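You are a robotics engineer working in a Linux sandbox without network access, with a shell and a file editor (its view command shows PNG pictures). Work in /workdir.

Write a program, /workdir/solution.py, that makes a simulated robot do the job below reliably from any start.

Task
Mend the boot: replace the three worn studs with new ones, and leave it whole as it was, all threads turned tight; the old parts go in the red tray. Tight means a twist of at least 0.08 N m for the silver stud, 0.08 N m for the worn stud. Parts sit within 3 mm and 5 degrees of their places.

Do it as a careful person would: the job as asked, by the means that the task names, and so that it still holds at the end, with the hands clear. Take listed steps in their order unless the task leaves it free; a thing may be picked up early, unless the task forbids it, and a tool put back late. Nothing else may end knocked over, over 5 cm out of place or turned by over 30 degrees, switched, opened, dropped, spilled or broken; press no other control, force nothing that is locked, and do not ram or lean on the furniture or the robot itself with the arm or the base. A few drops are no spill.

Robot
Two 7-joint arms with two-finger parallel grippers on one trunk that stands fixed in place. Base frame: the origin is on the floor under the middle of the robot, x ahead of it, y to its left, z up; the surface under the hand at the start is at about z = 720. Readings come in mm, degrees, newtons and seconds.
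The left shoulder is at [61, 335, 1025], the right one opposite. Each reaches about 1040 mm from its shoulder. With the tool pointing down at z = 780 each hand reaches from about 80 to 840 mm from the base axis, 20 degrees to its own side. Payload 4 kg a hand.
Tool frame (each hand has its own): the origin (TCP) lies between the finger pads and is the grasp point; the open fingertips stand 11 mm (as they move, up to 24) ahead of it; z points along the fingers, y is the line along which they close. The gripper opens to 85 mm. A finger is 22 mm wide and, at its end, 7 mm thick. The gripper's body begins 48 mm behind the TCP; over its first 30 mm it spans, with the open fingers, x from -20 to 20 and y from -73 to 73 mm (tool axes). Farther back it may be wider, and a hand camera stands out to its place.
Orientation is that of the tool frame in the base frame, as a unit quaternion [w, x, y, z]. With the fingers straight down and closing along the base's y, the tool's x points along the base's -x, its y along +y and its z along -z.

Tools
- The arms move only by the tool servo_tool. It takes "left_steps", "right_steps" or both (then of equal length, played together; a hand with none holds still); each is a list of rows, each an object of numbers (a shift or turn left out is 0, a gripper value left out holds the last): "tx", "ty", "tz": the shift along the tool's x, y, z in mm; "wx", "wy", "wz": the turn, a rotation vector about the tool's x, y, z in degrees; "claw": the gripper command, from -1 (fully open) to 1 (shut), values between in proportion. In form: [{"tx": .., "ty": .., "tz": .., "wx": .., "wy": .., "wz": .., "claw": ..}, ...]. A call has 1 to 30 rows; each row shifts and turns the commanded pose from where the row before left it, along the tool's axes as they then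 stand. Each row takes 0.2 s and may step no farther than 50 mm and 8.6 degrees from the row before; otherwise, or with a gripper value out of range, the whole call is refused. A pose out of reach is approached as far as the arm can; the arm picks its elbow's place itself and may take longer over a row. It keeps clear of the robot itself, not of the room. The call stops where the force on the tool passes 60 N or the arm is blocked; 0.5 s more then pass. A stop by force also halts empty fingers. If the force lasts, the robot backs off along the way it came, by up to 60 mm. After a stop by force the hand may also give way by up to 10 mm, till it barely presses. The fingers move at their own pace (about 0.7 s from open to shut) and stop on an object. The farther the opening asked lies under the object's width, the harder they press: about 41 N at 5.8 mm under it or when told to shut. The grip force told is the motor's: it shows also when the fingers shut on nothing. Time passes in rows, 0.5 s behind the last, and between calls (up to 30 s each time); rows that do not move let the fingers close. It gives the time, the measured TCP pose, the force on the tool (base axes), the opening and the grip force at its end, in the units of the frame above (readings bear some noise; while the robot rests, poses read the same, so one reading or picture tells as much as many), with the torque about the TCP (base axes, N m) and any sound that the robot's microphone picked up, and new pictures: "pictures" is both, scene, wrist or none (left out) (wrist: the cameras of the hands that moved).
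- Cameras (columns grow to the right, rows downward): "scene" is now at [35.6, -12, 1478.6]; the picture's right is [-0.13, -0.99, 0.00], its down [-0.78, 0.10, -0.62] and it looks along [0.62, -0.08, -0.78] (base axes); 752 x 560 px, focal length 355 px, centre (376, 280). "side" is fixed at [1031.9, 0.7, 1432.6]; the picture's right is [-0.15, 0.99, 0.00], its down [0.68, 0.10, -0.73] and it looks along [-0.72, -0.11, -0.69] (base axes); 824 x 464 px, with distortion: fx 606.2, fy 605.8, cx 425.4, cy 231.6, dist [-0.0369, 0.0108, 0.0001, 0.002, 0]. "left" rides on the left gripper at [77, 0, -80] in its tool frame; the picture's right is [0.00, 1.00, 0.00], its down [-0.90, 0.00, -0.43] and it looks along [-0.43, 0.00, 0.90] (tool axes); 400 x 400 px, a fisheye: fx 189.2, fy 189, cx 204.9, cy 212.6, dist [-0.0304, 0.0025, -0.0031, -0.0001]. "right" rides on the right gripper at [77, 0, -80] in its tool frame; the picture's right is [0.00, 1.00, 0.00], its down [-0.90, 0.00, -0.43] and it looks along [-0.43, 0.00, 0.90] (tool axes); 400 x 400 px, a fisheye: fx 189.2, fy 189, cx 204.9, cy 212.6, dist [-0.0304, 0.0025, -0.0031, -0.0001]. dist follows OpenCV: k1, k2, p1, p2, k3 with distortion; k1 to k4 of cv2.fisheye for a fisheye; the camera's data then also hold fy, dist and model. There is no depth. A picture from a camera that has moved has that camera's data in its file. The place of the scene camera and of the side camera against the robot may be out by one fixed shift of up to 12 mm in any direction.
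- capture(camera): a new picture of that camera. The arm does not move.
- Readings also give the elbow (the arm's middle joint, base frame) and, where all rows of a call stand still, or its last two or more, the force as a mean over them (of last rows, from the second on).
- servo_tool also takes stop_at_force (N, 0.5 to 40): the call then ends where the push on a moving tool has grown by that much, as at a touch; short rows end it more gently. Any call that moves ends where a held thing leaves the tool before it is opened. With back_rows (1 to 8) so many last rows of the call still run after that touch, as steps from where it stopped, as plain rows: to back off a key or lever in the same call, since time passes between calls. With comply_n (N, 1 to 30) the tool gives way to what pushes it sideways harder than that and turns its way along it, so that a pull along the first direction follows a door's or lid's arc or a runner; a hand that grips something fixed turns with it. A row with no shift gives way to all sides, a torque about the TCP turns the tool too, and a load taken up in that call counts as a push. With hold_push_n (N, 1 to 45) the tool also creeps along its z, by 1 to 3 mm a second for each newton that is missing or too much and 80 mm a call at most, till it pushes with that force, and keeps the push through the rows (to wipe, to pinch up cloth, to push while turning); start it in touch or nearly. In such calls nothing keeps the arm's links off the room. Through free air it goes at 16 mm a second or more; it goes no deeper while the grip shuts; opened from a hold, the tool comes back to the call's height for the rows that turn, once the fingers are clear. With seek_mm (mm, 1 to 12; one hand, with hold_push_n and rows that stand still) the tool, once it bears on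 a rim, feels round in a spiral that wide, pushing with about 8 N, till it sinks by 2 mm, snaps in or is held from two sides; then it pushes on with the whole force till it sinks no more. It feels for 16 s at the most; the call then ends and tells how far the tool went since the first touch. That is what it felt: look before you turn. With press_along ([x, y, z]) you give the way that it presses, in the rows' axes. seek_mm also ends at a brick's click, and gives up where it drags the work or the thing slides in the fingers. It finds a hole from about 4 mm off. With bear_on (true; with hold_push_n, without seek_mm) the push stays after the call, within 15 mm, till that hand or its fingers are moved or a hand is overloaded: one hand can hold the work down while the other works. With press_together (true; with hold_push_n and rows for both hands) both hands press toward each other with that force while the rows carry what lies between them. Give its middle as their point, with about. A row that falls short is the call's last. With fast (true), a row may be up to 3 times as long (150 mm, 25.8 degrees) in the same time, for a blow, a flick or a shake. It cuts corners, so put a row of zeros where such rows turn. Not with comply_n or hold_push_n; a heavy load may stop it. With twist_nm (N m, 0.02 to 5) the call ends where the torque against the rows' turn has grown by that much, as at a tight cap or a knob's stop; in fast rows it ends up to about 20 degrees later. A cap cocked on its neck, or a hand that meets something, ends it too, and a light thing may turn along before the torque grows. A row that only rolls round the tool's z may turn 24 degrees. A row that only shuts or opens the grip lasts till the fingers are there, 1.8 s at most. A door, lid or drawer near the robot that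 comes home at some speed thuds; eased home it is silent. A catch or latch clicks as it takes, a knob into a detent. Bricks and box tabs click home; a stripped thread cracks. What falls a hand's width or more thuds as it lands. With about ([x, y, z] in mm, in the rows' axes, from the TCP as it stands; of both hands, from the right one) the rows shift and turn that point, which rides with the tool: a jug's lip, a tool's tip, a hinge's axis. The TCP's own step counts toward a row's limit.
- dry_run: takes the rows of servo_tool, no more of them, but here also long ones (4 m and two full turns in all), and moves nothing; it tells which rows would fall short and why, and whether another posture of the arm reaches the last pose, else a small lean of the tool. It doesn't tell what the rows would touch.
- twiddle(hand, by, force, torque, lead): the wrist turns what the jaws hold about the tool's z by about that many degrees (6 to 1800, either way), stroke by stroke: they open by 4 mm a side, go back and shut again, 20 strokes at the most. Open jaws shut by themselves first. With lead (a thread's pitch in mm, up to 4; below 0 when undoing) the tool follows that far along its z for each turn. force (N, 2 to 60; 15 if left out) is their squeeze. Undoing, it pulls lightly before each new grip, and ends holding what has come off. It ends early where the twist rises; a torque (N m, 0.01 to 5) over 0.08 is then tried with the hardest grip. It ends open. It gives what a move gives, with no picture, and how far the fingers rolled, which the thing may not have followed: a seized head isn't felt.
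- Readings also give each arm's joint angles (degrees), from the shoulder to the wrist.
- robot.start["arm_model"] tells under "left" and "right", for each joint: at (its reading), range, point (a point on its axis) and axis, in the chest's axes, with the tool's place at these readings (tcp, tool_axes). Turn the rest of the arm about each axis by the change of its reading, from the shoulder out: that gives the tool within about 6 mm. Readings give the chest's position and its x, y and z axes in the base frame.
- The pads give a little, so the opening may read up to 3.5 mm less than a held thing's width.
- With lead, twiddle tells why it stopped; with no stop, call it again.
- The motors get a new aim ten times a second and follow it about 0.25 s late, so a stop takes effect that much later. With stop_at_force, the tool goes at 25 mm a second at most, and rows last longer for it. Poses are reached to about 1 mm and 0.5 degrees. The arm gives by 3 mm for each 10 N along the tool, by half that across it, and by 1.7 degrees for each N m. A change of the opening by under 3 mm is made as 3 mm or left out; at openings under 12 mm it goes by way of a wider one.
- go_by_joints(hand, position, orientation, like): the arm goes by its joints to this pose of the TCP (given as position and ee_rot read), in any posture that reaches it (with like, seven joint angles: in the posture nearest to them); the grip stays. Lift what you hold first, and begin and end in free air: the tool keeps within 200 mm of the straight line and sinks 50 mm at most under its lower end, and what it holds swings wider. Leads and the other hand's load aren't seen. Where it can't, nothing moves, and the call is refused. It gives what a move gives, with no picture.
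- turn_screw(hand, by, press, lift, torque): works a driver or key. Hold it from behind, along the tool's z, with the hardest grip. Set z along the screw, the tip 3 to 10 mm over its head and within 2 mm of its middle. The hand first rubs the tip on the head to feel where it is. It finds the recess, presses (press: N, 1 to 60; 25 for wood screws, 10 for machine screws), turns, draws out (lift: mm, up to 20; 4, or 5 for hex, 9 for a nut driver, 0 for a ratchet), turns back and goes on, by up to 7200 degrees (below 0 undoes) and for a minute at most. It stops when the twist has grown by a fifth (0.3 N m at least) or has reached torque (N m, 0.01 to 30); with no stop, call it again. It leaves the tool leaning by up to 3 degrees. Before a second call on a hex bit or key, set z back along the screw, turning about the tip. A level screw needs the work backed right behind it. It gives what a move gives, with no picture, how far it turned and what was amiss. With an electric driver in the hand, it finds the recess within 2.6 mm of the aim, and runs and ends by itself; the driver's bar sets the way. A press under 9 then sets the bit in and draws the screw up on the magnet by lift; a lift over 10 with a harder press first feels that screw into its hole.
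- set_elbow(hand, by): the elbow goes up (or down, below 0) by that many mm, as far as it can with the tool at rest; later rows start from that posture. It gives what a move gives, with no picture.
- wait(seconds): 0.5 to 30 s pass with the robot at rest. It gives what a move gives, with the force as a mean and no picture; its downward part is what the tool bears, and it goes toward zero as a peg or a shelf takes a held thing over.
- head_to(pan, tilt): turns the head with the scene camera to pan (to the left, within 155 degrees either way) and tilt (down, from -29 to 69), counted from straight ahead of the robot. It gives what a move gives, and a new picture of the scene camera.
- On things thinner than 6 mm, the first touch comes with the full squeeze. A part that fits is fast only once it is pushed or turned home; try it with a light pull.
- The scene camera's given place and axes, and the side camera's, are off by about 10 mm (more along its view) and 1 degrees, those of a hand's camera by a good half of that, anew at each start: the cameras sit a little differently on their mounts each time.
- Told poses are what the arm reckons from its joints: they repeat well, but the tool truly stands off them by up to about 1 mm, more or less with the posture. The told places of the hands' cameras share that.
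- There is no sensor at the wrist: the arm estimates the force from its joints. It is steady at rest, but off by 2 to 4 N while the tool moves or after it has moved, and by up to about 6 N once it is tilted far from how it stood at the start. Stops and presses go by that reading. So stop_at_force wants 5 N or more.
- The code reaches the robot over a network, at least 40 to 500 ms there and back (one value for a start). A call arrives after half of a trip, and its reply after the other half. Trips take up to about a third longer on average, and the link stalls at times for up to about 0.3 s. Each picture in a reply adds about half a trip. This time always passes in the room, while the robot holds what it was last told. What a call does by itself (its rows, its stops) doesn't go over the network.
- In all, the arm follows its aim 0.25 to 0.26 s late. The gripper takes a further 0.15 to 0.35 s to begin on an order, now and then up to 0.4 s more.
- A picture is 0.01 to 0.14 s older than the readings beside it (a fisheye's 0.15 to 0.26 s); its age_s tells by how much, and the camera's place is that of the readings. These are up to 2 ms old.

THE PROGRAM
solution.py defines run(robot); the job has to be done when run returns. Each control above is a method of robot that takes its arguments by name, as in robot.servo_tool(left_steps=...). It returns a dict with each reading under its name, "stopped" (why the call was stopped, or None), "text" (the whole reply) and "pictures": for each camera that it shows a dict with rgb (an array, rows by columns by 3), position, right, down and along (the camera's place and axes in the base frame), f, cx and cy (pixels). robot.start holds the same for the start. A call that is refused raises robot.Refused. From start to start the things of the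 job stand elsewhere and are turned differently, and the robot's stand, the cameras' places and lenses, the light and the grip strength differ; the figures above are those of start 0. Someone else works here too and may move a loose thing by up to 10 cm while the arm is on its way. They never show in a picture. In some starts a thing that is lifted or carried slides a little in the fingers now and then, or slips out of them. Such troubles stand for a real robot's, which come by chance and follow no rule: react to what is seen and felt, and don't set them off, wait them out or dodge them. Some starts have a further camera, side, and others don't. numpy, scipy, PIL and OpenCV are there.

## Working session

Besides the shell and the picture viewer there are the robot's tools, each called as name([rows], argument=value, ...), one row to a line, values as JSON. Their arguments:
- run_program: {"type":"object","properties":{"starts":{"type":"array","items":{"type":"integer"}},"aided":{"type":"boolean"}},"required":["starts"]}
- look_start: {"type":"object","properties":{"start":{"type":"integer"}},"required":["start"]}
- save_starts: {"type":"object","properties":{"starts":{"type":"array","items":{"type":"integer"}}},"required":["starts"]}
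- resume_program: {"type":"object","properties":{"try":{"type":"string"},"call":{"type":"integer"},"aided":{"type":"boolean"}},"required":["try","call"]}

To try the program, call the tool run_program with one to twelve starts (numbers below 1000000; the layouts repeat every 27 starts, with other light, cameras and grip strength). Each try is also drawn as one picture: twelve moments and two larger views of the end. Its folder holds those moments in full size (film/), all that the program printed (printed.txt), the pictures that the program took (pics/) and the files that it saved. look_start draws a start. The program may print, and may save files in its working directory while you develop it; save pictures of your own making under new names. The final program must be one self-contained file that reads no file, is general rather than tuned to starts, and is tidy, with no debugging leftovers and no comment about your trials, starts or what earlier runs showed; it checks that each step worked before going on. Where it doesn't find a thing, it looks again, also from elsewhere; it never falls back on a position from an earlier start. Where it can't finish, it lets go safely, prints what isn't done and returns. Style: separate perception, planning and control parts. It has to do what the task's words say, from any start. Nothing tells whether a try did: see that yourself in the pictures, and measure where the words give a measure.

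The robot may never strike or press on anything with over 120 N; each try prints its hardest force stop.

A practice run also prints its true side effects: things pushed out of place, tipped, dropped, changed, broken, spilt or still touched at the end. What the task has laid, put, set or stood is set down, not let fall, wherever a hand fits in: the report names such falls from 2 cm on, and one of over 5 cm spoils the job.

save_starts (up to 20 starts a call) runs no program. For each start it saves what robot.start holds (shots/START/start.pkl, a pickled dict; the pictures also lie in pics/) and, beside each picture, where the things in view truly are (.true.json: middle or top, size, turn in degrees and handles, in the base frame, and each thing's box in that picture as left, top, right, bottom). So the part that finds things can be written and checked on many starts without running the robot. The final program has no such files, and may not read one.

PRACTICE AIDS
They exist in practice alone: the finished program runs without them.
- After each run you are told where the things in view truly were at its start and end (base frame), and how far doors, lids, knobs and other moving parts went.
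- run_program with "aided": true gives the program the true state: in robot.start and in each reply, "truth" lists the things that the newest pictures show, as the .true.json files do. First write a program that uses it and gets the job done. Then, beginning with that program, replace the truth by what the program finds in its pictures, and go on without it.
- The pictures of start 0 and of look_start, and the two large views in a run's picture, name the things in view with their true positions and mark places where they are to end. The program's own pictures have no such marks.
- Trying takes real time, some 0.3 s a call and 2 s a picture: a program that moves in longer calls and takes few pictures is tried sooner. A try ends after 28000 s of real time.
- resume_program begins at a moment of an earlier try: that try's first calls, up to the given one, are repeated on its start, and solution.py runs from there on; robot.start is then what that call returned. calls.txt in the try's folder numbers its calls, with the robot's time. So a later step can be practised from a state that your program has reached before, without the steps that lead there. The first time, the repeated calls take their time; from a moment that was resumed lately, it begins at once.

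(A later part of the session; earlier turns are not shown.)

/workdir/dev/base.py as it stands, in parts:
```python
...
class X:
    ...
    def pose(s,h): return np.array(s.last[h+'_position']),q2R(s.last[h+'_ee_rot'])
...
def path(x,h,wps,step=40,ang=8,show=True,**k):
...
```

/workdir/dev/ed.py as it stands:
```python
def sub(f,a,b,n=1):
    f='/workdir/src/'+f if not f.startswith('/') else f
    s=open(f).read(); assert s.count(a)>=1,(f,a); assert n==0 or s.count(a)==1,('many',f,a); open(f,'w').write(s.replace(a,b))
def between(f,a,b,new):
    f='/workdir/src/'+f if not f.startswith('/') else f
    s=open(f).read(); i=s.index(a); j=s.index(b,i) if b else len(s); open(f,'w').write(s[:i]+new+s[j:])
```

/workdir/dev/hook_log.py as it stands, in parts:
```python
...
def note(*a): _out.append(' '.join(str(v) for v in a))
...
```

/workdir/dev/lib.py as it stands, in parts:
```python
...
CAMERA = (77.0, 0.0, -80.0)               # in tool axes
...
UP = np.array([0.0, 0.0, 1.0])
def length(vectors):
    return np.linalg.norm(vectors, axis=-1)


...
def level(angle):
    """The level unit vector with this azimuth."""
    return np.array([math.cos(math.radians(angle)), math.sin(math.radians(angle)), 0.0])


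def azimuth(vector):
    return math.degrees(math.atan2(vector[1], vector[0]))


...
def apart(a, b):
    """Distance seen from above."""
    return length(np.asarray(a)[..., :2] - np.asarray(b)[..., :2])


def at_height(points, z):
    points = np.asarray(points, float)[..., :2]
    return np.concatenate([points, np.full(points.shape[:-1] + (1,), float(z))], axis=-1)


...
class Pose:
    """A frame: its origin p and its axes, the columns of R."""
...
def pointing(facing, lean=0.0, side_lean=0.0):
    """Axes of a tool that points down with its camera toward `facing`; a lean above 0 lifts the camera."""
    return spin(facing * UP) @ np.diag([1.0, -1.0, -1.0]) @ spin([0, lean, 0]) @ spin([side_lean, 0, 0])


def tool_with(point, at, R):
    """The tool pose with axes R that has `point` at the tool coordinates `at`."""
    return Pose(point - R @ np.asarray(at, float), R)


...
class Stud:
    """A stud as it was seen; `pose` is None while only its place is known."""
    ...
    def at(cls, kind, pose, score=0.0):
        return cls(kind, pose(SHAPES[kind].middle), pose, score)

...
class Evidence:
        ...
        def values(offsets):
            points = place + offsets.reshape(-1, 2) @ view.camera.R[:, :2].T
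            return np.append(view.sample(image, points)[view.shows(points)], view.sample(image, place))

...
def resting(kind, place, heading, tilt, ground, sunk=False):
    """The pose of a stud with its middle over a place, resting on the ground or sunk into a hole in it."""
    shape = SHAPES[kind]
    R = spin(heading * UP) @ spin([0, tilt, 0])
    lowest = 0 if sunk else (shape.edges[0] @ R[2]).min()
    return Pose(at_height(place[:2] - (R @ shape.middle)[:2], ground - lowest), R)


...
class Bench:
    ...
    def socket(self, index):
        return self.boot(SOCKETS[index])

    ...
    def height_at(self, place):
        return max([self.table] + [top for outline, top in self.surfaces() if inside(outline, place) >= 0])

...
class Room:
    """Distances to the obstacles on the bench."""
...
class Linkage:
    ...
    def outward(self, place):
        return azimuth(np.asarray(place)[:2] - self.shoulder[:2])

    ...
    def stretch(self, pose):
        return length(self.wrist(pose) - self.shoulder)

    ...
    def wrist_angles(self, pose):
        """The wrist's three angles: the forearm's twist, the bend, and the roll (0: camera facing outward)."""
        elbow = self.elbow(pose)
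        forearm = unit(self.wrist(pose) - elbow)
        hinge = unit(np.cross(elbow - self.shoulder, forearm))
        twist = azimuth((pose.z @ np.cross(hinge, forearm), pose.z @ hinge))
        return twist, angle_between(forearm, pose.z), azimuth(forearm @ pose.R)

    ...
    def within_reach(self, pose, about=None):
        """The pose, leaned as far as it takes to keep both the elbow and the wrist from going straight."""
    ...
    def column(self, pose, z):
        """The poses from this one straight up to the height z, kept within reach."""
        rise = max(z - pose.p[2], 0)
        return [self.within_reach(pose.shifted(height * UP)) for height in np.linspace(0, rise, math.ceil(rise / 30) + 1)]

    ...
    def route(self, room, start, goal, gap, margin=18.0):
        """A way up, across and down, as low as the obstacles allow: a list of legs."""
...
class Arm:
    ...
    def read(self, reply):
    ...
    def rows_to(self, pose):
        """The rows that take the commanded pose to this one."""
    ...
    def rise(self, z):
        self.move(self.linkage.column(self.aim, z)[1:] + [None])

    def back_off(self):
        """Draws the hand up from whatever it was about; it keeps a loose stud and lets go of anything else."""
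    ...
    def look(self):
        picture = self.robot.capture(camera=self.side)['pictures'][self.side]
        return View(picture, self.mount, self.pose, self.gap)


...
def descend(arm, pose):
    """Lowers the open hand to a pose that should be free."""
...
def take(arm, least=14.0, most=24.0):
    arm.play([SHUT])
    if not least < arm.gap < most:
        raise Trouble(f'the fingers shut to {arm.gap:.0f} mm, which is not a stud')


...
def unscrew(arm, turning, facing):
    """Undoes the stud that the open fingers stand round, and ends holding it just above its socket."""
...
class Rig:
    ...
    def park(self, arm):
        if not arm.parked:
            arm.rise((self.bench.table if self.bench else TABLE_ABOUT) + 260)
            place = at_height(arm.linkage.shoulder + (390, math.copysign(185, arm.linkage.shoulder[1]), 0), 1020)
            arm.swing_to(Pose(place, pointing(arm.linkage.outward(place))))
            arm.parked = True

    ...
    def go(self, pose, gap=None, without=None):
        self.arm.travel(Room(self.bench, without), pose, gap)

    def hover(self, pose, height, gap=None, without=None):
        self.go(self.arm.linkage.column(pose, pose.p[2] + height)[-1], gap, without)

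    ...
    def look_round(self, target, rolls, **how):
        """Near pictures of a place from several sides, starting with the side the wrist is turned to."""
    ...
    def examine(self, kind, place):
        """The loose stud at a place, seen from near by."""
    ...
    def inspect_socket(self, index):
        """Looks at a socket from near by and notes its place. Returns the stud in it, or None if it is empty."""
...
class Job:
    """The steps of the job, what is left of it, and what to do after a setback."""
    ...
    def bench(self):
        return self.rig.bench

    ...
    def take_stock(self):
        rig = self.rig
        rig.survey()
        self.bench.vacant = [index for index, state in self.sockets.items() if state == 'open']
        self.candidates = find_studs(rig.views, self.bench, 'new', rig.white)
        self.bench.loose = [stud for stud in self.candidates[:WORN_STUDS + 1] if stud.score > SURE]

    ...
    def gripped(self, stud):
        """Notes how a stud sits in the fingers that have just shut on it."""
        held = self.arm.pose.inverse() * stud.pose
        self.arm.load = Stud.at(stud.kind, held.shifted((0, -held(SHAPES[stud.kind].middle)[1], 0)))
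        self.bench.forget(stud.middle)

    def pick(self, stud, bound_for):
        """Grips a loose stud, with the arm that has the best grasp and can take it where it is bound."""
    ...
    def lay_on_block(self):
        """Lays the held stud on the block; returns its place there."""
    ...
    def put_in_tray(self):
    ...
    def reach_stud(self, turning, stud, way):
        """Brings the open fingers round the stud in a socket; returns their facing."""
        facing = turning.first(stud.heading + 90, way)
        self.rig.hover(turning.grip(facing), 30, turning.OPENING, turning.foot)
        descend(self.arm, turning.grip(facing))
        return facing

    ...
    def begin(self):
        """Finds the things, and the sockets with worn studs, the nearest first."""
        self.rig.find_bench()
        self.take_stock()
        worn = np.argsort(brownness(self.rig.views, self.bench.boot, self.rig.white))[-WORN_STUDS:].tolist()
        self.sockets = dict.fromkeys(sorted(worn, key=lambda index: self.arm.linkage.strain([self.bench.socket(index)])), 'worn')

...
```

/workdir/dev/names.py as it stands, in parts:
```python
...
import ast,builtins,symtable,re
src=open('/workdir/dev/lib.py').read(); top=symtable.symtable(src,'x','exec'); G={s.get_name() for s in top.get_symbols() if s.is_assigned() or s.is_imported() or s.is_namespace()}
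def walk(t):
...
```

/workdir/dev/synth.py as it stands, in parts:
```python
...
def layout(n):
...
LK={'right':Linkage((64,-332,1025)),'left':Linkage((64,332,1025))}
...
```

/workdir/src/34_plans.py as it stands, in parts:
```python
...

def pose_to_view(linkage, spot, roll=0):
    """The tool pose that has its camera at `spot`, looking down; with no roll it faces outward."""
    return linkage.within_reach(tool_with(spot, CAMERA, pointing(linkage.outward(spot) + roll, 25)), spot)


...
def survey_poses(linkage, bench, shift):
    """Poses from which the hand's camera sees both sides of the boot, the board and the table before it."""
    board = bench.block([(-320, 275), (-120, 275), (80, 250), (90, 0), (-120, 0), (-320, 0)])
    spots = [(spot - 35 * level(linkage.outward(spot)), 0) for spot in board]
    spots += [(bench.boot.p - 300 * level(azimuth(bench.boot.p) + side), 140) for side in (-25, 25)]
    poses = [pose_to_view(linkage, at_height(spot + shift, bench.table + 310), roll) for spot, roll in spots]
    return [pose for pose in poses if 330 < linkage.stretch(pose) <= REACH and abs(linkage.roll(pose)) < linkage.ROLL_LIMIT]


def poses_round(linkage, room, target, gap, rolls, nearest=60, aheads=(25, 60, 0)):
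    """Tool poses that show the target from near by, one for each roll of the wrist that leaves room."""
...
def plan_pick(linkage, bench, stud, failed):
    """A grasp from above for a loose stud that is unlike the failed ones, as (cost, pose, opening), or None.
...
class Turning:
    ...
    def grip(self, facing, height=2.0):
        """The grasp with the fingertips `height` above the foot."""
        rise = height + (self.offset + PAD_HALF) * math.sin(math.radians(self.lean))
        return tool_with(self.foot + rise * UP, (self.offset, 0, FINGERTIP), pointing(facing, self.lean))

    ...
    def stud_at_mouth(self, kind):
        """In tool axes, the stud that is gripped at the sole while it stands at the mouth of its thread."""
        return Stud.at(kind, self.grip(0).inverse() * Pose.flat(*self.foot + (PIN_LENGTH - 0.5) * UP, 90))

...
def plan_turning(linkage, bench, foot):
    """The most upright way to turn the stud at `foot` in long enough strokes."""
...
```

```bash
cd /workdir && cat > /tmp/e6.py <<'E'
import sys,re; sys.path.insert(0,'/workdir/dev')
from ed import *
sub('34_plans.py','''def pose_to_view(linkage, spot, roll=0):
    """The tool pose that has its camera at `spot`, looking down; with no roll it faces outward."""
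    return linkage.within_reach(tool_with(spot, CAMERA, pointing(linkage.outward(spot) + roll, 25)), spot)
''','''def pose_to_view(linkage, spot, inward=False):
    """The tool pose that has its camera at `spot` and looking down, on the hand's far side or else the near one."""
    roll, lean = (135, 10) if inward else (0, 25)
    return linkage.within_reach(tool_with(spot, CAMERA, pointing(linkage.outward(spot) + roll, lean)), spot)
''')
sub('34_plans.py','''    spots = [(spot - 35 * level(linkage.outward(spot)), 0) for spot in board]
    spots += [(bench.boot.p - 300 * level(azimuth(bench.boot.p) + side), 140) for side in (-25, 25)]
    poses = [pose_to_view(linkage, at_height(spot + shift, bench.table + 310), roll) for spot, roll in spots]
''','''    spots = [(spot - 35 * level(linkage.outward(spot)), False) for spot in board]
    spots += [(bench.boot.p - 300 * level(azimuth(bench.boot.p) + side), True) for side in (-25, 25)]
    poses = [pose_to_view(linkage, at_height(spot + shift, bench.table + 310), inward) for spot, inward in spots]
''')
E
python /tmp/e6.py && ./build.sh lib && cat > dev/hook_data2.py <<'E'
# ---- dev only: drops studs along the carry paths and records how they look
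import random
def _truth(name, near):
    seen = {}
    for e in SPY.log[-9:]:
        for t in e['truth'] or []:
            if t['name'] == name: seen[tuple(np.round(np.array(t['centre']) / 6))] = t
    known = [t for t in seen.values() if all(length(np.array(t['centre']) - k) > 6 for k in near)]
    return known[0] if known else None
def _all(name): return [np.array(t['centre'], float) for e in SPY.log[-9:] for t in e['truth'] or [] if t['name'] == name]
def _drop(job, start, goal, rnd):
    arm, rig = job.arm, job.rig
    rig.go(start)
    legs = arm.linkage.route(Room(job.bench), arm.aim, goal, arm.gap)
    rows = [r for leg in legs for p in (*leg, None) for r in (arm.rows_to(p) if p else [{}])][:28]
    n = rnd.randrange(0, len(rows)); rows[n]['claw'] = 0.3; rows = rows[:n + 4]
    arm.read(SPY.servo_tool(**{arm.side + '_steps': rows + [{}]})); arm.closed = False; arm.load = None; arm.aim = arm.pose
    note('## dropped', n, arm.pose.p.round())
def _cycle(job, kind, n, rnd, others):
    name = {'worn': 'worn stud', 'new': 'silver stud'}[kind]; rig = job.rig; bench = job.bench
    for k in range(n):
        arm = job.arm; index = rnd.choice(list(job.sockets)); tn = plan_turning(arm.linkage, bench, bench.socket(index))
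        top = arm.linkage.column(tn.grip(tn.high), bench.socket(index)[2] + (40 if kind == 'worn' else 66))[-1]
        if kind == 'worn':
            _drop(job, top, poses_round(arm.linkage, Room(bench), bench.tray.p + 22 * UP, 17, (0,), nearest=85, aheads=(85, 110))[0], rnd)
        else:
            low = bench.block((rnd.choice((-50, 0, 50)), rnd.choice((-25, 25)), 30))
            _drop(job, arm.linkage.within_reach(Pose(low, pointing(arm.linkage.outward(low) + 90))), top, rnd)
        rig.park(arm); rig.attempt = rnd.choice((0, 0, 0, 2)); job.take_stock(); rig.attempt = 0
        t = _truth(name, others); note('## lost', kind, t)
        if not t: return False
        P = np.array(t['centre'], float)
        views = rig.look_round(P + at_height(np.array([rnd.gauss(0, 3), rnd.gauss(0, 3)]), 0), (-100, 0, 100))
        for e in SPY.log[-len(views):]: e['tag'] = 'near ' + kind; e['it'] = t
        stud = Stud.at(kind, resting(kind, P, rnd.uniform(0, 360) if kind == 'worn' else rig.examine('new', P).heading, t['tilt'], bench.height_at(P))) if kind == 'worn' or P[2] < 735 or True else None
        for tries in range(3):
            plan = plan_pick(arm.linkage, bench, stud, job.failed_grasps)
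            if not plan: return False
            job.failed_grasps.append(plan[1])
            try:
                rig.hover(plan[1], 30, plan[2], stud.middle)
                SPY.tag = 'hover ' + kind; arm.look(); SPY.log[-1]['it'] = t; SPY.tag = ''
                descend(arm, plan[1]); take(arm, least=11); break
            except Trouble as e: note('## pick failed', e); arm.back_off()
        else: return False
        job.failed_grasps = []; job.gripped(stud); arm.rise(arm.pose.p[2] + 30)
    return True
def _work(job):
    rnd = random.Random(str(SPY.start['right_position'])); rig = job.rig
    job.begin(); first = job.arm; left = 6
    silver = _all('silver stud') + [np.array(t['centre'], float) for e in SPY.log for t in e['truth'] or [] if t['name'] == 'silver stud']
    for index in list(job.sockets)[:2]:
        try:
            stud = rig.inspect_socket(index); tn = plan_turning(job.arm.linkage, job.bench, job.bench.socket(index))
            others = [np.array(t['centre'], float) for e in SPY.log for t in e['truth'] or [] if t['name'] == 'worn stud']
            others = [o for o in others if apart(o, tn.foot) > 6]
            unscrew(job.arm, tn, job.reach_stud(tn, stud, 1)); job.arm.load = tn.stud_at_mouth('worn'); job.sockets[index] = 'open'
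            if _cycle(job, 'worn', left, rnd, others): job.put_in_tray(); break
            left = 3
        except Exception as e: note('## worn ended', repr(e)); job.arm.back_off(); left = 3
    for _ in range(2):
        try:
            if job.arm.load: job.lay_on_block()
            rig.park(job.arm); job.take_stock()
            stud = rig.examine('new', job.candidates[0].middle); others = [o for o in _all('silver stud') + [np.array(t['centre'], float) for e in SPY.log[-14:] for t in e['truth'] or [] if t['name'] == 'silver stud'] if apart(o, stud.middle) > 6]
            job.pick(stud, job.bench.block.p)
            if _cycle(job, 'new', 4, rnd, others): break
        except Exception as e: note('## new ended', repr(e)); job.arm.back_off()
Job.work = _work
E
./build.sh dev/hook_log.py dev/hook_trace.py dev/hook_data2.py && cd dev && python - <<'E'
from synth import *
for n in (0,3,4,7,15,19,22):
    b,S=layout(n); lk=LK['right']
    P=survey_poses(lk,b,0)
    print(n,len(P),[(p.p.round().astype(int).tolist(),np.round(lk.wrist_angles(p)).astype(int).tolist(),round(lk.stretch(p))) for p in P[-2:]])
E
sed -i "s/^_traced(None, 'comes_free'.*/&\n_traced(None, 'kind_by_colour', lambda r, *a: r) if False else None/" /dev/null; rm -rf /workdir/runs/00* /workdir/runs/01[0-2]*
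```

```text
0 8 [([457, 127, 938], [6, 91, 143], 682), ([450, -151, 938], [6, 69, 148], 518)]
3 7 [([500, -194, 938], [6, 71, 147], 545), ([326, -426, 938], [6, 60, 153], 390)]
4 8 [([448, 159, 938], [6, 95, 142], 699), ([461, -118, 938], [6, 71, 147], 540)]
7 8 [([529, 52, 938], [6, 91, 143], 680), ([483, -223, 938], [6, 69, 147], 523)]
15 7 [([590, -72, 938], [6, 88, 143], 665), ([492, -335, 938], [6, 69, 148], 519)]
19 8 [([481, 59, 938], [6, 85, 144], 651), ([433, -216, 938], [6, 66, 149], 482)]
22 8 [([507, -16, 938], [6, 81, 144], 625), ([421, -283, 938], [6, 64, 150], 459)]sed: couldn't edit /dev/null: not a regular file
```

run_program(starts=[24,25,26,37,31,57,61,96,45,28,83,32], aided=true)

```text
start 24: the program ran to its end; ended at 864 s after 362 calls; force stops 0; side effects: stud worn was dropped, not set down; stud worn was dropped, not set down; stud worn was dropped, not set down; picture: runs/021_start24/film.png
truly, at the start (base frame, mm): silver stud middle [759.0, -442.0, 737.0], turned 75.0 degrees; silver stud middle [564.0, -543.0, 858.0], turned 90.0 degrees; silver stud middle [616.0, -400.0, 858.0], turned 90.0 degrees; silver stud middle [679.0, -281.0, 737.0], turned -90.0 degrees; silver stud middle [492.0, -330.0, 737.0], turned -41.0 degrees; silver stud middle [557.0, -343.0, 858.0], turned 90.0 degrees; worn stud middle [606.0, -543.0, 856.0], turned 90.0 degrees; worn stud middle [557.0, -400.0, 856.0], turned 90.0 degrees; worn stud middle [609.0, -343.0, 856.0], turned 90.0 degrees; stud tray top [724.0, -543.0, 733.0], turned -157.0 degrees; blue football boot middle [585.0, -435.0, 790.0], turned 90.0 degrees; stud changing board middle [635.0, -435.0, 730.0], turned 90.0 degrees; red tray middle [724.0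, -543.0, 740.0], turned -157.0 degrees
truly, at the end (base frame, mm): silver stud middle [759.0, -442.0, 737.0], turned 75.0 degrees; silver stud middle [574.0, -548.0, 858.0], turned 92.0 degrees; silver stud middle [621.0, -404.0, 858.0], turned 92.0 degrees; silver stud middle [703.0, -283.0, 752.0], turned -85.0 degrees; silver stud middle [492.0, -330.0, 737.0], turned -41.0 degrees; silver stud middle [560.0, -349.0, 858.0], turned 92.0 degrees; worn stud middle [616.0, -547.0, 856.0], turned 150.0 degrees; worn stud middle [694.0, -587.0, 741.0], turned -80.0 degrees; worn stud middle [661.0, -440.0, 738.0], turned -90.0 degrees; stud tray top [724.0, -543.0, 733.0], turned -157.0 degrees; blue football boot middle [591.0, -440.0, 790.0], turned 92.0 degrees; stud changing board middle [635.0, -435.0, 730.0], turned 90.0 degrees; red tray middle [724.0, -543.0, 740.0], turned -157.0 degrees; new rubber outsole middle [630.0, -770.0, 731.0], turned 0.0 degrees
Not done: socket 4 has no tight new stud.
Not done: socket 1 has no tight new stud.
Not done: socket 5 has no tight new stud.

start 25: the program ran to its end; ended at 906 s after 405 calls; force stops 0; side effects: stud on the floor; picture: runs/021_start25/film.png
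truly, at the start (base frame, mm): silver stud middle [598.0, -190.0, 737.0], turned 47.0 degrees; silver stud middle [686.0, 143.0, 858.0], turned -90.0 degrees; silver stud middle [634.0, 0.0, 858.0], turned -90.0 degrees; silver stud middle [568.0, 53.0, 737.0], turned 171.0 degrees; silver stud middle [507.0, -214.0, 738.0], turned 44.0 degrees; silver stud middle [693.0, -57.0, 858.0], turned -90.0 degrees; worn stud middle [644.0, 143.0, 856.0], turned -90.0 degrees; worn stud middle [693.0, 0.0, 856.0], turned -90.0 degrees; worn stud middle [641.0, -57.0, 856.0], turned -90.0 degrees; stud tray top [515.0, 205.0, 733.0], turned -90.0 degrees; red tray middle [515.0, 205.0, 740.0], turned -90.0 degrees; blue football boot middle [665.0, 35.0, 790.0], turned -90.0 degrees; stud changing board middle [615.0, 35.0, 730.0], turned -90.0 degrees
truly, at the end (base frame, mm): silver stud middle [658.0, -174.0, 737.0], turned 76.0 degrees; silver stud middle [686.0, 143.0, 858.0], turned -90.0 degrees; silver stud middle [635.0, 0.0, 858.0], turned -90.0 degrees; silver stud middle [187.0, -321.0, 9.0], turned -78.0 degrees; silver stud middle [507.0, -214.0, 738.0], turned 44.0 degrees; silver stud middle [694.0, -57.0, 858.0], turned -90.0 degrees; worn stud middle [644.0, 143.0, 856.0], turned -90.0 degrees; worn stud middle [694.0, 0.0, 856.0], turned -90.0 degrees; worn stud middle [517.0, 169.0, 741.0], turned -81.0 degrees; stud tray top [515.0, 205.0, 733.0], turned -90.0 degrees; lasted black shoe middle [515.0, 640.0, 786.0], turned -90.0 degrees; soling cradle middle [515.0, 640.0, 754.0], turned -90.0 degrees; new rubber outsole middle [620.0, 370.0, 731.0], turned -180.0 degrees; red tray middle [515.0, 205.0, 740.0], turned -90.0 degrees
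Not done: socket 1 has no tight new stud.
Not done: socket 4 has no tight new stud.
Not done: socket 5 has no tight new stud.
Not done: worn studs missing from the tray: -1.

start 26: the program ran to its end; ended at 800 s after 375 calls; force stops 0; side effects: none; picture: runs/021_start26/film.png
truly, at the start (base frame, mm): silver stud middle [575.0, -164.0, 737.0], turned 106.0 degrees; silver stud middle [686.0, 143.0, 858.0], turned -90.0 degrees; silver stud middle [634.0, 0.0, 858.0], turned -90.0 degrees; silver stud middle [562.0, 108.0, 737.0], turned -39.0 degrees; silver stud middle [506.0, 67.0, 737.0], turned 32.0 degrees; silver stud middle [693.0, -57.0, 858.0], turned -90.0 degrees; worn stud middle [644.0, 143.0, 856.0], turned -90.0 degrees; worn stud middle [693.0, 0.0, 856.0], turned -90.0 degrees; worn stud middle [641.0, -57.0, 856.0], turned -90.0 degrees; stud tray top [515.0, 205.0, 733.0], turned -90.0 degrees; red tray middle [515.0, 205.0, 740.0], turned -90.0 degrees; blue football boot middle [665.0, 35.0, 790.0], turned -90.0 degrees; new rubber outsole middle [620.0, 370.0, 731.0], turned -180.0 degrees; stud changing board middle [615.0, 35.0, 730.0], turned -90.0 degrees
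truly, at the end (base frame, mm): silver stud middle [576.0, -164.0, 737.0], turned 106.0 degrees; silver stud middle [686.0, 143.0, 858.0], turned -90.0 degrees; silver stud middle [635.0, 0.0, 858.0], turned -90.0 degrees; silver stud middle [514.0, -85.0, 749.0], turned 180.0 degrees; silver stud middle [506.0, 66.0, 737.0], turned 31.0 degrees; silver stud middle [694.0, -57.0, 858.0], turned -90.0 degrees; worn stud middle [644.0, 143.0, 856.0], turned -90.0 degrees; worn stud middle [694.0, 0.0, 856.0], turned -90.0 degrees; worn stud middle [665.0, 21.0, 861.0], turned -66.0 degrees; stud tray top [515.0, 205.0, 733.0], turned -90.0 degrees; lasted black shoe middle [515.0, 640.0, 786.0], turned -90.0 degrees; soling cradle middle [515.0, 640.0, 754.0], turned -90.0 degrees; new rubber outsole middle [620.0, 370.0, 731.0], turned -180.0 degrees; red tray middle [515.0, 205.0, 740.0], turned -90.0 degrees
Not done: socket 1 has no tight new stud.
Not done: socket 4 has no tight new stud.
Not done: socket 5 has no tight new stud.

start 37: the program ran to its end; ended at 1637 s after 638 calls; force stops 0; side effects: none; picture: runs/021_start37/film.png
truly, at the start (base frame, mm): silver stud middle [532.0, -55.0, 737.0], turned 61.0 degrees; silver stud middle [686.0, 93.0, 858.0], turned -90.0 degrees; silver stud middle [634.0, -50.0, 858.0], turned -90.0 degrees; silver stud middle [757.0, 11.0, 737.0], turned 81.0 degrees; silver stud middle [576.0, -245.0, 737.0], turned -31.0 degrees; silver stud middle [693.0, -107.0, 858.0], turned -90.0 degrees; worn stud middle [644.0, 93.0, 856.0], turned -90.0 degrees; worn stud middle [693.0, -50.0, 856.0], turned -90.0 degrees; worn stud middle [641.0, -107.0, 856.0], turned -90.0 degrees;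 stud tray top [515.0, 155.0, 733.0], turned -90.0 degrees; blue football boot middle [665.0, -15.0, 790.0], turned -90.0 degrees; red tray middle [515.0, 155.0, 740.0], turned -90.0 degrees; stud changing board middle [615.0, -15.0, 730.0], turned -90.0 degrees; new rubber outsole middle [620.0, 320.0, 731.0], turned -180.0 degrees
truly, at the end (base frame, mm): silver stud middle [638.0, -116.0, 751.0], turned -32.0 degrees; silver stud middle [685.0, 92.0, 858.0], turned -91.0 degrees; silver stud middle [629.0, -50.0, 858.0], turned -91.0 degrees; silver stud middle [515.0, -140.0, 749.0], turned -149.0 degrees; silver stud middle [592.0, -240.0, 738.0], turned -29.0 degrees; silver stud middle [687.0, -108.0, 858.0], turned -91.0 degrees; worn stud middle [643.0, 93.0, 856.0], turned -91.0 degrees; worn stud middle [688.0, -51.0, 856.0], turned -91.0 degrees; worn stud middle [684.0, -78.0, 861.0], turned 48.0 degrees; stud tray top [515.0, 155.0, 733.0], turned -90.0 degrees; lasted black shoe middle [515.0, 590.0, 786.0], turned -90.0 degrees; soling cradle middle [515.0, 590.0, 754.0], turned -90.0 degrees; new rubber outsole middle [620.0, 320.0, 731.0], turned -180.0 degrees
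Not done: socket 1 has no tight new stud.
Not done: socket 4 has no tight new stud.
Not done: socket 5 has no tight new stud.

start 31: the program ran to its end; ended at 1210 s after 519 calls; force stops 0; side effects: stud worn was dropped, not set down; picture: runs/021_start31/film.png
truly, at the start (base frame, mm): silver stud middle [520.0, -206.0, 737.0], turned 83.0 degrees; silver stud middle [686.0, 143.0, 858.0], turned -90.0 degrees; silver stud middle [634.0, 0.0, 858.0], turned -90.0 degrees; silver stud middle [767.0, 76.0, 737.0], turned -62.0 degrees; silver stud middle [624.0, -136.0, 737.0], turned -34.0 degrees; silver stud middle [693.0, -57.0, 858.0], turned -90.0 degrees; worn stud middle [644.0, 143.0, 856.0], turned -90.0 degrees; worn stud middle [693.0, 0.0, 856.0], turned -90.0 degrees; worn stud middle [641.0, -57.0, 856.0], turned -90.0 degrees; stud tray top [512.0, 72.0, 733.0], turned 127.0 degrees; blue football boot middle [665.0, 35.0, 790.0], turned -90.0 degrees; red tray middle [512.0, 72.0, 740.0], turned 127.0 degrees; stud changing board middle [615.0, 35.0, 730.0], turned -90.0 degrees; new rubber outsole middle [620.0, 370.0, 731.0], turned -180.0 degrees
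truly, at the end (base frame, mm): silver stud middle [516.0, -140.0, 749.0], turned 111.0 degrees; silver stud middle [686.0, 144.0, 858.0], turned -90.0 degrees; silver stud middle [634.0, 0.0, 858.0], turned -90.0 degrees; silver stud middle [767.0, 76.0, 737.0], turned -62.0 degrees; silver stud middle [625.0, -136.0, 737.0], turned -34.0 degrees; silver stud middle [694.0, -56.0, 858.0], turned -90.0 degrees; worn stud middle [644.0, 144.0, 856.0], turned -90.0 degrees; worn stud middle [693.0, 1.0, 856.0], turned -90.0 degrees; worn stud middle [487.0, 17.0, 746.0], turned -3.0 degrees; stud tray top [470.0, -28.0, 743.0], turned -121.0 degrees; lasted black shoe middle [515.0, 640.0, 786.0], turned -90.0 degrees; soling cradle middle [515.0, 640.0, 754.0], turned -90.0 degrees; new rubber outsole middle [620.0, 370.0, 731.0], turned -180.0 degrees
Not done: socket 1 has no tight new stud.
Not done: socket 4 has no tight new stud.
Not done: socket 5 has no tight new stud.

start 57: the program ran to its end; ended at 917 s after 382 calls; force stops 0; side effects: stud worn was dropped, not set down; stud worn was dropped, not set down; picture: runs/021_start57/film.png
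truly, at the start (base frame, mm): silver stud middle [454.0, -349.0, 728.0], turned 174.0 degrees; silver stud middle [564.0, -543.0, 858.0], turned 90.0 degrees; silver stud middle [616.0, -400.0, 858.0], turned 90.0 degrees; silver stud middle [644.0, -186.0, 737.0], turned 161.0 degrees; silver stud middle [706.0, -372.0, 737.0], turned 71.0 degrees; silver stud middle [557.0, -343.0, 858.0], turned 90.0 degrees; worn stud middle [606.0, -543.0, 856.0], turned 90.0 degrees; worn stud middle [557.0, -400.0, 856.0], turned 90.0 degrees; worn stud middle [609.0, -343.0, 856.0], turned 90.0 degrees; stud tray top [728.0, -461.0, 733.0], turned 36.0 degrees; blue football boot middle [585.0, -435.0, 790.0], turned 90.0 degrees
truly, at the end (base frame, mm): silver stud middle [454.0, -349.0, 728.0], turned 174.0 degrees; silver stud middle [565.0, -544.0, 858.0], turned 90.0 degrees; silver stud middle [617.0, -401.0, 858.0], turned 90.0 degrees; silver stud middle [716.0, -499.0, 742.0], turned -94.0 degrees; silver stud middle [931.0, -205.0, 728.0], turned -21.0 degrees; silver stud middle [558.0, -344.0, 858.0], turned 90.0 degrees; worn stud middle [607.0, -544.0, 856.0], turned 90.0 degrees; worn stud middle [662.0, -429.0, 738.0], turned 28.0 degrees; worn stud middle [656.0, -384.0, 738.0], turned -87.0 degrees; stud tray top [728.0, -462.0, 733.0], turned 36.0 degrees; blue football boot middle [586.0, -436.0, 790.0], turned 90.0 degrees; stud changing board middle [635.0, -435.0, 730.0], turned 90.0 degrees; red tray middle [728.0, -462.0, 740.0], turned 36.0 degrees; new rubber outsole middle [630.0, -770.0, 731.0], turned 0.0 degrees
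Not done: socket 4 has no tight new stud.
Not done: socket 1 has no tight new stud.
Not done: socket 5 has no tight new stud.

start 61: the program ran to its end; ended at 1030 s after 501 calls; force stops 0; side effects: none; picture: runs/021_start61/film.png
truly, at the start (base frame, mm): silver stud middle [737.0, -336.0, 737.0], turned 177.0 degrees; silver stud middle [736.0, -7.0, 858.0], turned -90.0 degrees; silver stud middle [684.0, -150.0, 858.0], turned -90.0 degrees; silver stud middle [648.0, -386.0, 728.0], turned 178.0 degrees; silver stud middle [485.0, -248.0, 730.0], turned 176.0 degrees; silver stud middle [743.0, -207.0, 858.0], turned -90.0 degrees; worn stud middle [694.0, -7.0, 856.0], turned -90.0 degrees; worn stud middle [743.0, -150.0, 856.0], turned -90.0 degrees; worn stud middle [691.0, -207.0, 856.0], turned -90.0 degrees; stud tray top [565.0, 55.0, 733.0], turned -90.0 degrees; red tray middle [565.0, 55.0, 740.0], turned -90.0 degrees; blue football boot middle [715.0, -115.0, 790.0], turned -90.0 degrees; stud changing board middle [665.0, -115.0, 730.0], turned -90.0 degrees; new rubber outsole middle [670.0, 220.0, 731.0], turned -180.0 degrees
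truly, at the end (base frame, mm): silver stud middle [634.0, -330.0, 738.0], turned -156.0 degrees; silver stud middle [736.0, -7.0, 858.0], turned -90.0 degrees; silver stud middle [683.0, -150.0, 858.0], turned -90.0 degrees; silver stud middle [648.0, -386.0, 728.0], turned 178.0 degrees; silver stud middle [675.0, -29.0, 753.0], turned -67.0 degrees; silver stud middle [742.0, -207.0, 858.0], turned -90.0 degrees; worn stud middle [694.0, -7.0, 856.0], turned -90.0 degrees; worn stud middle [742.0, -150.0, 856.0], turned -90.0 degrees; worn stud middle [563.0, 88.0, 741.0], turned 131.0 degrees; stud tray top [565.0, 55.0, 733.0], turned -90.0 degrees; lasted black shoe middle [565.0, 490.0, 786.0], turned -90.0 degrees; soling cradle middle [565.0, 490.0, 754.0], turned -90.0 degrees; brown leather quarter middle [710.0, 703.0, 721.0], turned 90.0 degrees
Not done: socket 1 has no tight new stud.
Not done: socket 4 has no tight new stud.
Not done: socket 5 has no tight new stud.
Not done: worn studs missing from the tray: -1.

start 96: the program ran to its end; ended at 707 s after 267 calls; force stops 0; side effects: stud worn was dropped, not set down; stud worn was dropped, not set down; picture: runs/021_start96/film.png
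truly, at the start (base frame, mm): silver stud middle [629.0, -235.0, 737.0], turned 140.0 degrees; silver stud middle [834.0, -207.0, 858.0], turned -135.0 degrees; silver stud middle [696.0, -272.0, 858.0], turned -135.0 degrees; silver stud middle [677.0, -440.0, 737.0], turned -54.0 degrees; silver stud middle [721.0, -423.0, 737.0], turned 171.0 degrees; silver stud middle [697.0, -354.0, 858.0], turned -135.0 degrees; worn stud middle [804.0, -177.0, 856.0], turned -135.0 degrees; worn stud middle [738.0, -313.0, 856.0], turned -135.0 degrees; worn stud middle [660.0, -317.0, 856.0], turned -135.0 degrees; stud tray top [711.0, -94.0, 733.0], turned -133.0 degrees; blue football boot middle [742.0, -269.0, 790.0], turned -135.0 degrees
truly, at the end (base frame, mm): silver stud middle [563.0, -346.0, 739.0], turned 123.0 degrees; silver stud middle [818.0, -205.0, 858.0], turned -132.0 degrees; silver stud middle [684.0, -277.0, 858.0], turned -132.0 degrees; silver stud middle [676.0, -440.0, 737.0], turned -54.0 degrees; silver stud middle [720.0, -423.0, 737.0], turned 171.0 degrees; silver stud middle [690.0, -359.0, 858.0], turned -132.0 degrees; worn stud middle [787.0, -177.0, 856.0], turned -60.0 degrees; worn stud middle [638.0, -126.0, 737.0], turned 57.0 degrees; worn stud middle [572.0, -140.0, 737.0], turned -156.0 degrees; stud tray top [710.0, -94.0, 733.0], turned -133.0 degrees; blue football boot middle [730.0, -271.0, 790.0], turned -132.0 degrees
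Not done: socket 1 has no tight new stud.
Not done: socket 4 has no tight new stud.
Not done: socket 5 has no tight new stud.

start 45: the program ran to its end; ended at 758 s after 264 calls; force stops 0; side effects: stud worn was dropped, not set down; stud worn was dropped, not set down; picture: runs/021_start45/film.png
truly, at the start (base frame, mm): silver stud middle [496.0, -325.0, 737.0], turned -51.0 degrees; silver stud middle [564.0, -543.0, 858.0], turned 90.0 degrees; silver stud middle [616.0, -400.0, 858.0], turned 90.0 degrees; silver stud middle [672.0, -321.0, 737.0], turned -132.0 degrees; silver stud middle [704.0, -444.0, 737.0], turned 143.0 degrees; silver stud middle [557.0, -343.0, 858.0], turned 90.0 degrees; worn stud middle [606.0, -543.0, 856.0], turned 90.0 degrees; worn stud middle [557.0, -400.0, 856.0], turned 90.0 degrees; worn stud middle [609.0, -343.0, 856.0], turned 90.0 degrees; stud tray top [725.0, -544.0, 733.0], turned 172.0 degrees; blue football boot middle [585.0, -435.0, 790.0], turned 90.0 degrees
truly, at the end (base frame, mm): silver stud middle [496.0, -324.0, 737.0], turned -51.0 degrees; silver stud middle [557.0, -543.0, 858.0], turned 88.0 degrees; silver stud middle [614.0, -402.0, 858.0], turned 88.0 degrees; silver stud middle [679.0, -380.0, 739.0], turned 147.0 degrees; silver stud middle [751.0, -286.0, 751.0], turned 139.0 degrees; silver stud middle [557.0, -343.0, 858.0], turned 88.0 degrees; worn stud middle [599.0, -545.0, 856.0], turned 98.0 degrees; worn stud middle [651.0, -508.0, 737.0], turned -102.0 degrees; worn stud middle [622.0, -520.0, 751.0], turned 5.0 degrees; stud tray top [725.0, -544.0, 733.0], turned 172.0 degrees; blue football boot middle [582.0, -436.0, 790.0], turned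 88.0 degrees; stud changing board middle [635.0, -435.0, 730.0], turned 90.0 degrees; red tray middle [725.0, -544.0, 740.0], turned 172.0 degrees; new rubber outsole middle [630.0, -770.0, 731.0], turned 0.0 degrees
Not done: socket 4 has no tight new stud.
Not done: socket 1 has no tight new stud.
Not done: socket 5 has no tight new stud.

start 28: the program ran to its end; ended at 1366 s after 579 calls; force stops 0; side effects: stud worn was dropped, not set down; picture: runs/021_start28/film.png
truly, at the start (base frame, mm): silver stud middle [707.0, -218.0, 737.0], turned 152.0 degrees; silver stud middle [686.0, 93.0, 858.0], turned -90.0 degrees; silver stud middle [634.0, -50.0, 858.0], turned -90.0 degrees; silver stud middle [531.0, 27.0, 737.0], turned -114.0 degrees; silver stud middle [518.0, -25.0, 737.0], turned -15.0 degrees; silver stud middle [693.0, -107.0, 858.0], turned -90.0 degrees; worn stud middle [644.0, 93.0, 856.0], turned -90.0 degrees; worn stud middle [693.0, -50.0, 856.0], turned -90.0 degrees; worn stud middle [641.0, -107.0, 856.0], turned -90.0 degrees; stud tray top [515.0, 155.0, 733.0], turned -90.0 degrees; red tray middle [515.0, 155.0, 740.0], turned -90.0 degrees; blue football boot middle [665.0, -15.0, 790.0], turned -90.0 degrees; stud changing board middle [615.0, -15.0, 730.0], turned -90.0 degrees
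truly, at the end (base frame, mm): silver stud middle [706.0, -218.0, 737.0], turned 152.0 degrees; silver stud middle [685.0, 94.0, 858.0], turned -90.0 degrees; silver stud middle [633.0, -49.0, 858.0], turned -90.0 degrees; silver stud middle [527.0, 22.0, 738.0], turned -93.0 degrees; silver stud middle [601.0, -52.0, 739.0], turned -69.0 degrees; silver stud middle [692.0, -106.0, 858.0], turned -90.0 degrees; worn stud middle [643.0, 94.0, 856.0], turned -90.0 degrees; worn stud middle [513.0, 122.0, 742.0], turned 180.0 degrees; worn stud middle [728.0, -52.0, 737.0], turned 10.0 degrees; stud tray top [515.0, 155.0, 733.0], turned -90.0 degrees; lasted black shoe middle [515.0, 590.0, 786.0], turned -90.0 degrees; soling cradle middle [515.0, 590.0, 754.0], turned -90.0 degrees; new rubber outsole middle [620.0, 320.0, 731.0], turned -180.0 degrees
Not done: socket 1 has no tight new stud.
Not done: socket 4 has no tight new stud.
Not done: socket 5 has no tight new stud.
Not done: worn studs missing from the tray: -1.

start 83: the program ran to its end; ended at 964 s after 418 calls; force stops 0; side effects: stud on the floor; stud worn was dropped, not set down; picture: runs/021_start83/film.png
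truly, at the start (base frame, mm): silver stud middle [582.0, -176.0, 737.0], turned 51.0 degrees; silver stud middle [686.0, 93.0, 858.0], turned -90.0 degrees; silver stud middle [634.0, -50.0, 858.0], turned -90.0 degrees; silver stud middle [492.0, -273.0, 738.0], turned -171.0 degrees; silver stud middle [460.0, -193.0, 738.0], turned -172.0 degrees; silver stud middle [693.0, -107.0, 858.0], turned -90.0 degrees; worn stud middle [644.0, 93.0, 856.0], turned -90.0 degrees; worn stud middle [693.0, -50.0, 856.0], turned -90.0 degrees; worn stud middle [641.0, -107.0, 856.0], turned -90.0 degrees; stud tray top [516.0, 68.0, 733.0], turned -142.0 degrees; red tray middle [516.0, 68.0, 740.0], turned -142.0 degrees; blue football boot middle [665.0, -15.0, 790.0], turned -90.0 degrees; stud changing board middle [615.0, -15.0, 730.0], turned -90.0 degrees
truly, at the end (base frame, mm): silver stud middle [529.0, -505.0, 8.0], turned -134.0 degrees; silver stud middle [686.0, 94.0, 858.0], turned -90.0 degrees; silver stud middle [634.0, -49.0, 858.0], turned -90.0 degrees; silver stud middle [491.0, -284.0, 729.0], turned -115.0 degrees; silver stud middle [483.0, -174.0, 749.0], turned 148.0 degrees; silver stud middle [693.0, -106.0, 858.0], turned -90.0 degrees; worn stud middle [644.0, 94.0, 856.0], turned -90.0 degrees; worn stud middle [542.0, 91.0, 741.0], turned 64.0 degrees; worn stud middle [606.0, 77.0, 737.0], turned -175.0 degrees; stud tray top [516.0, 68.0, 733.0], turned -142.0 degrees; lasted black shoe middle [515.0, 590.0, 786.0], turned -90.0 degrees; soling cradle middle [515.0, 590.0, 754.0], turned -90.0 degrees; new rubber outsole middle [620.0, 320.0, 731.0], turned -180.0 degrees
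Not done: socket 1 has no tight new stud.
Not done: socket 4 has no tight new stud.
Not done: socket 5 has no tight new stud.
Not done: worn studs missing from the tray: -1.

start 32: the program ran to its end; ended at 997 s after 445 calls; force stops 0; side effects: none; picture: runs/021_start32/film.png
truly, at the start (base frame, mm): silver stud middle [522.0, 71.0, 737.0], turned 155.0 degrees; silver stud middle [686.0, 93.0, 858.0], turned -90.0 degrees; silver stud middle [634.0, -50.0, 858.0], turned -90.0 degrees; silver stud middle [495.0, -14.0, 738.0], turned 58.0 degrees; silver stud middle [576.0, -152.0, 737.0], turned 55.0 degrees; silver stud middle [693.0, -107.0, 858.0], turned -90.0 degrees; worn stud middle [644.0, 93.0, 856.0], turned -90.0 degrees; worn stud middle [693.0, -50.0, 856.0], turned -90.0 degrees; worn stud middle [641.0, -107.0, 856.0], turned -90.0 degrees; stud tray top [515.0, 155.0, 733.0], turned -90.0 degrees; red tray middle [515.0, 155.0, 740.0], turned -90.0 degrees; blue football boot middle [665.0, -15.0, 790.0], turned -90.0 degrees; stud changing board middle [615.0, -15.0, 730.0], turned -90.0 degrees; new rubber outsole middle [620.0, 320.0, 731.0], turned -180.0 degrees
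truly, at the end (base frame, mm): silver stud middle [522.0, 71.0, 737.0], turned 155.0 degrees; silver stud middle [686.0, 93.0, 858.0], turned -90.0 degrees; silver stud middle [634.0, -50.0, 858.0], turned -90.0 degrees; silver stud middle [498.0, -24.0, 737.0], turned 134.0 degrees; silver stud middle [516.0, -138.0, 749.0], turned 15.0 degrees; silver stud middle [693.0, -107.0, 858.0], turned -90.0 degrees; worn stud middle [644.0, 93.0, 856.0], turned -90.0 degrees; worn stud middle [693.0, -50.0, 856.0], turned -90.0 degrees; worn stud middle [518.0, 121.0, 741.0], turned 150.0 degrees; stud tray top [515.0, 155.0, 733.0], turned -90.0 degrees; lasted black shoe middle [515.0, 590.0, 786.0], turned -90.0 degrees; soling cradle middle [515.0, 590.0, 754.0], turned -90.0 degrees; new rubber outsole middle [620.0, 320.0, 731.0], turned -180.0 degrees
Not done: socket 1 has no tight new stud.
Not done: socket 4 has no tight new stud.
Not done: socket 5 has no tight new stud.
Not done: worn studs missing from the tray: -1.
```

```bash
cd /workdir && ls && wc -l src/*.py && cat build.sh && ls dev runs | head -100
```

```text
build.sh
dev
m1.png
m2.png
pics
runs
shots
solution.py
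src
src_v19
start0
summ.py
   62 src/00_head.py
  123 src/10_geometry.py
   92 src/20_view.py
  137 src/22_boot.py
  211 src/24_stud.py
  137 src/26_search.py
  221 src/30_room.py
  255 src/34_plans.py
  136 src/40_arm.py
  166 src/44_skills.py
  189 src/48_rig.py
  291 src/50_job.py
 2020 total
#!/bin/bash
# build.sh [hook files...]: joins src/*.py into lib.py, and lib.py plus hooks into solution.py
cd /workdir
python - "$@" <<'P'
import glob,sys
s='\n\n\n'.join(open(f).read().strip('\n') for f in sorted(glob.glob('src/*.py')))+'\n'
open('dev/lib.py','w').write(s)
if sys.argv[1:]!=['lib']:
    open('solution.py','w').write(s+''.join('\n\n'+open(f).read() for f in sys.argv[1:]))
P
dev:
base.py
cal0.py
cam.py
d16.py
d20.py
data.py
ed.py
hook_data.py
hook_data2.py
hook_drop.py
hook_log.py
hook_trace.py
lib.py
mont.py
names.py
rep.py
synth.py
t_boot0.py
t_cal.py
t_change.py
t_kind.py
t_pick.py
t_search.py
t_sock.py
t_sock2.py
t_stud.py
t_tray.py
x_reach.py

runs:
013_start18
013_start4
014_start10
014_start29
014_start30
014_start34
014_start36
014_start38
014_start41
014_start42
014_start44
014_start47
015_start0
015_start3
015_start7
016_start0
016_start3
016_start55
016_start56
016_start58
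016_start59
016_start60
016_start69
016_start7
017_start69
018_start69
019_start0
019_start3
019_start56
019_start58
019_start59
019_start60
019_start64
019_start69
019_start7
019_start70
020_start11
020_start12
020_start13
020_start14
020_start17
020_start19
020_start20
020_start21
020_start22
020_start23
020_start8
020_start9
021_start24
021_start25
021_start26
021_start28
021_start31
021_start32
021_start37
021_start45
021_start57
021_start61
021_start83
021_start96
```

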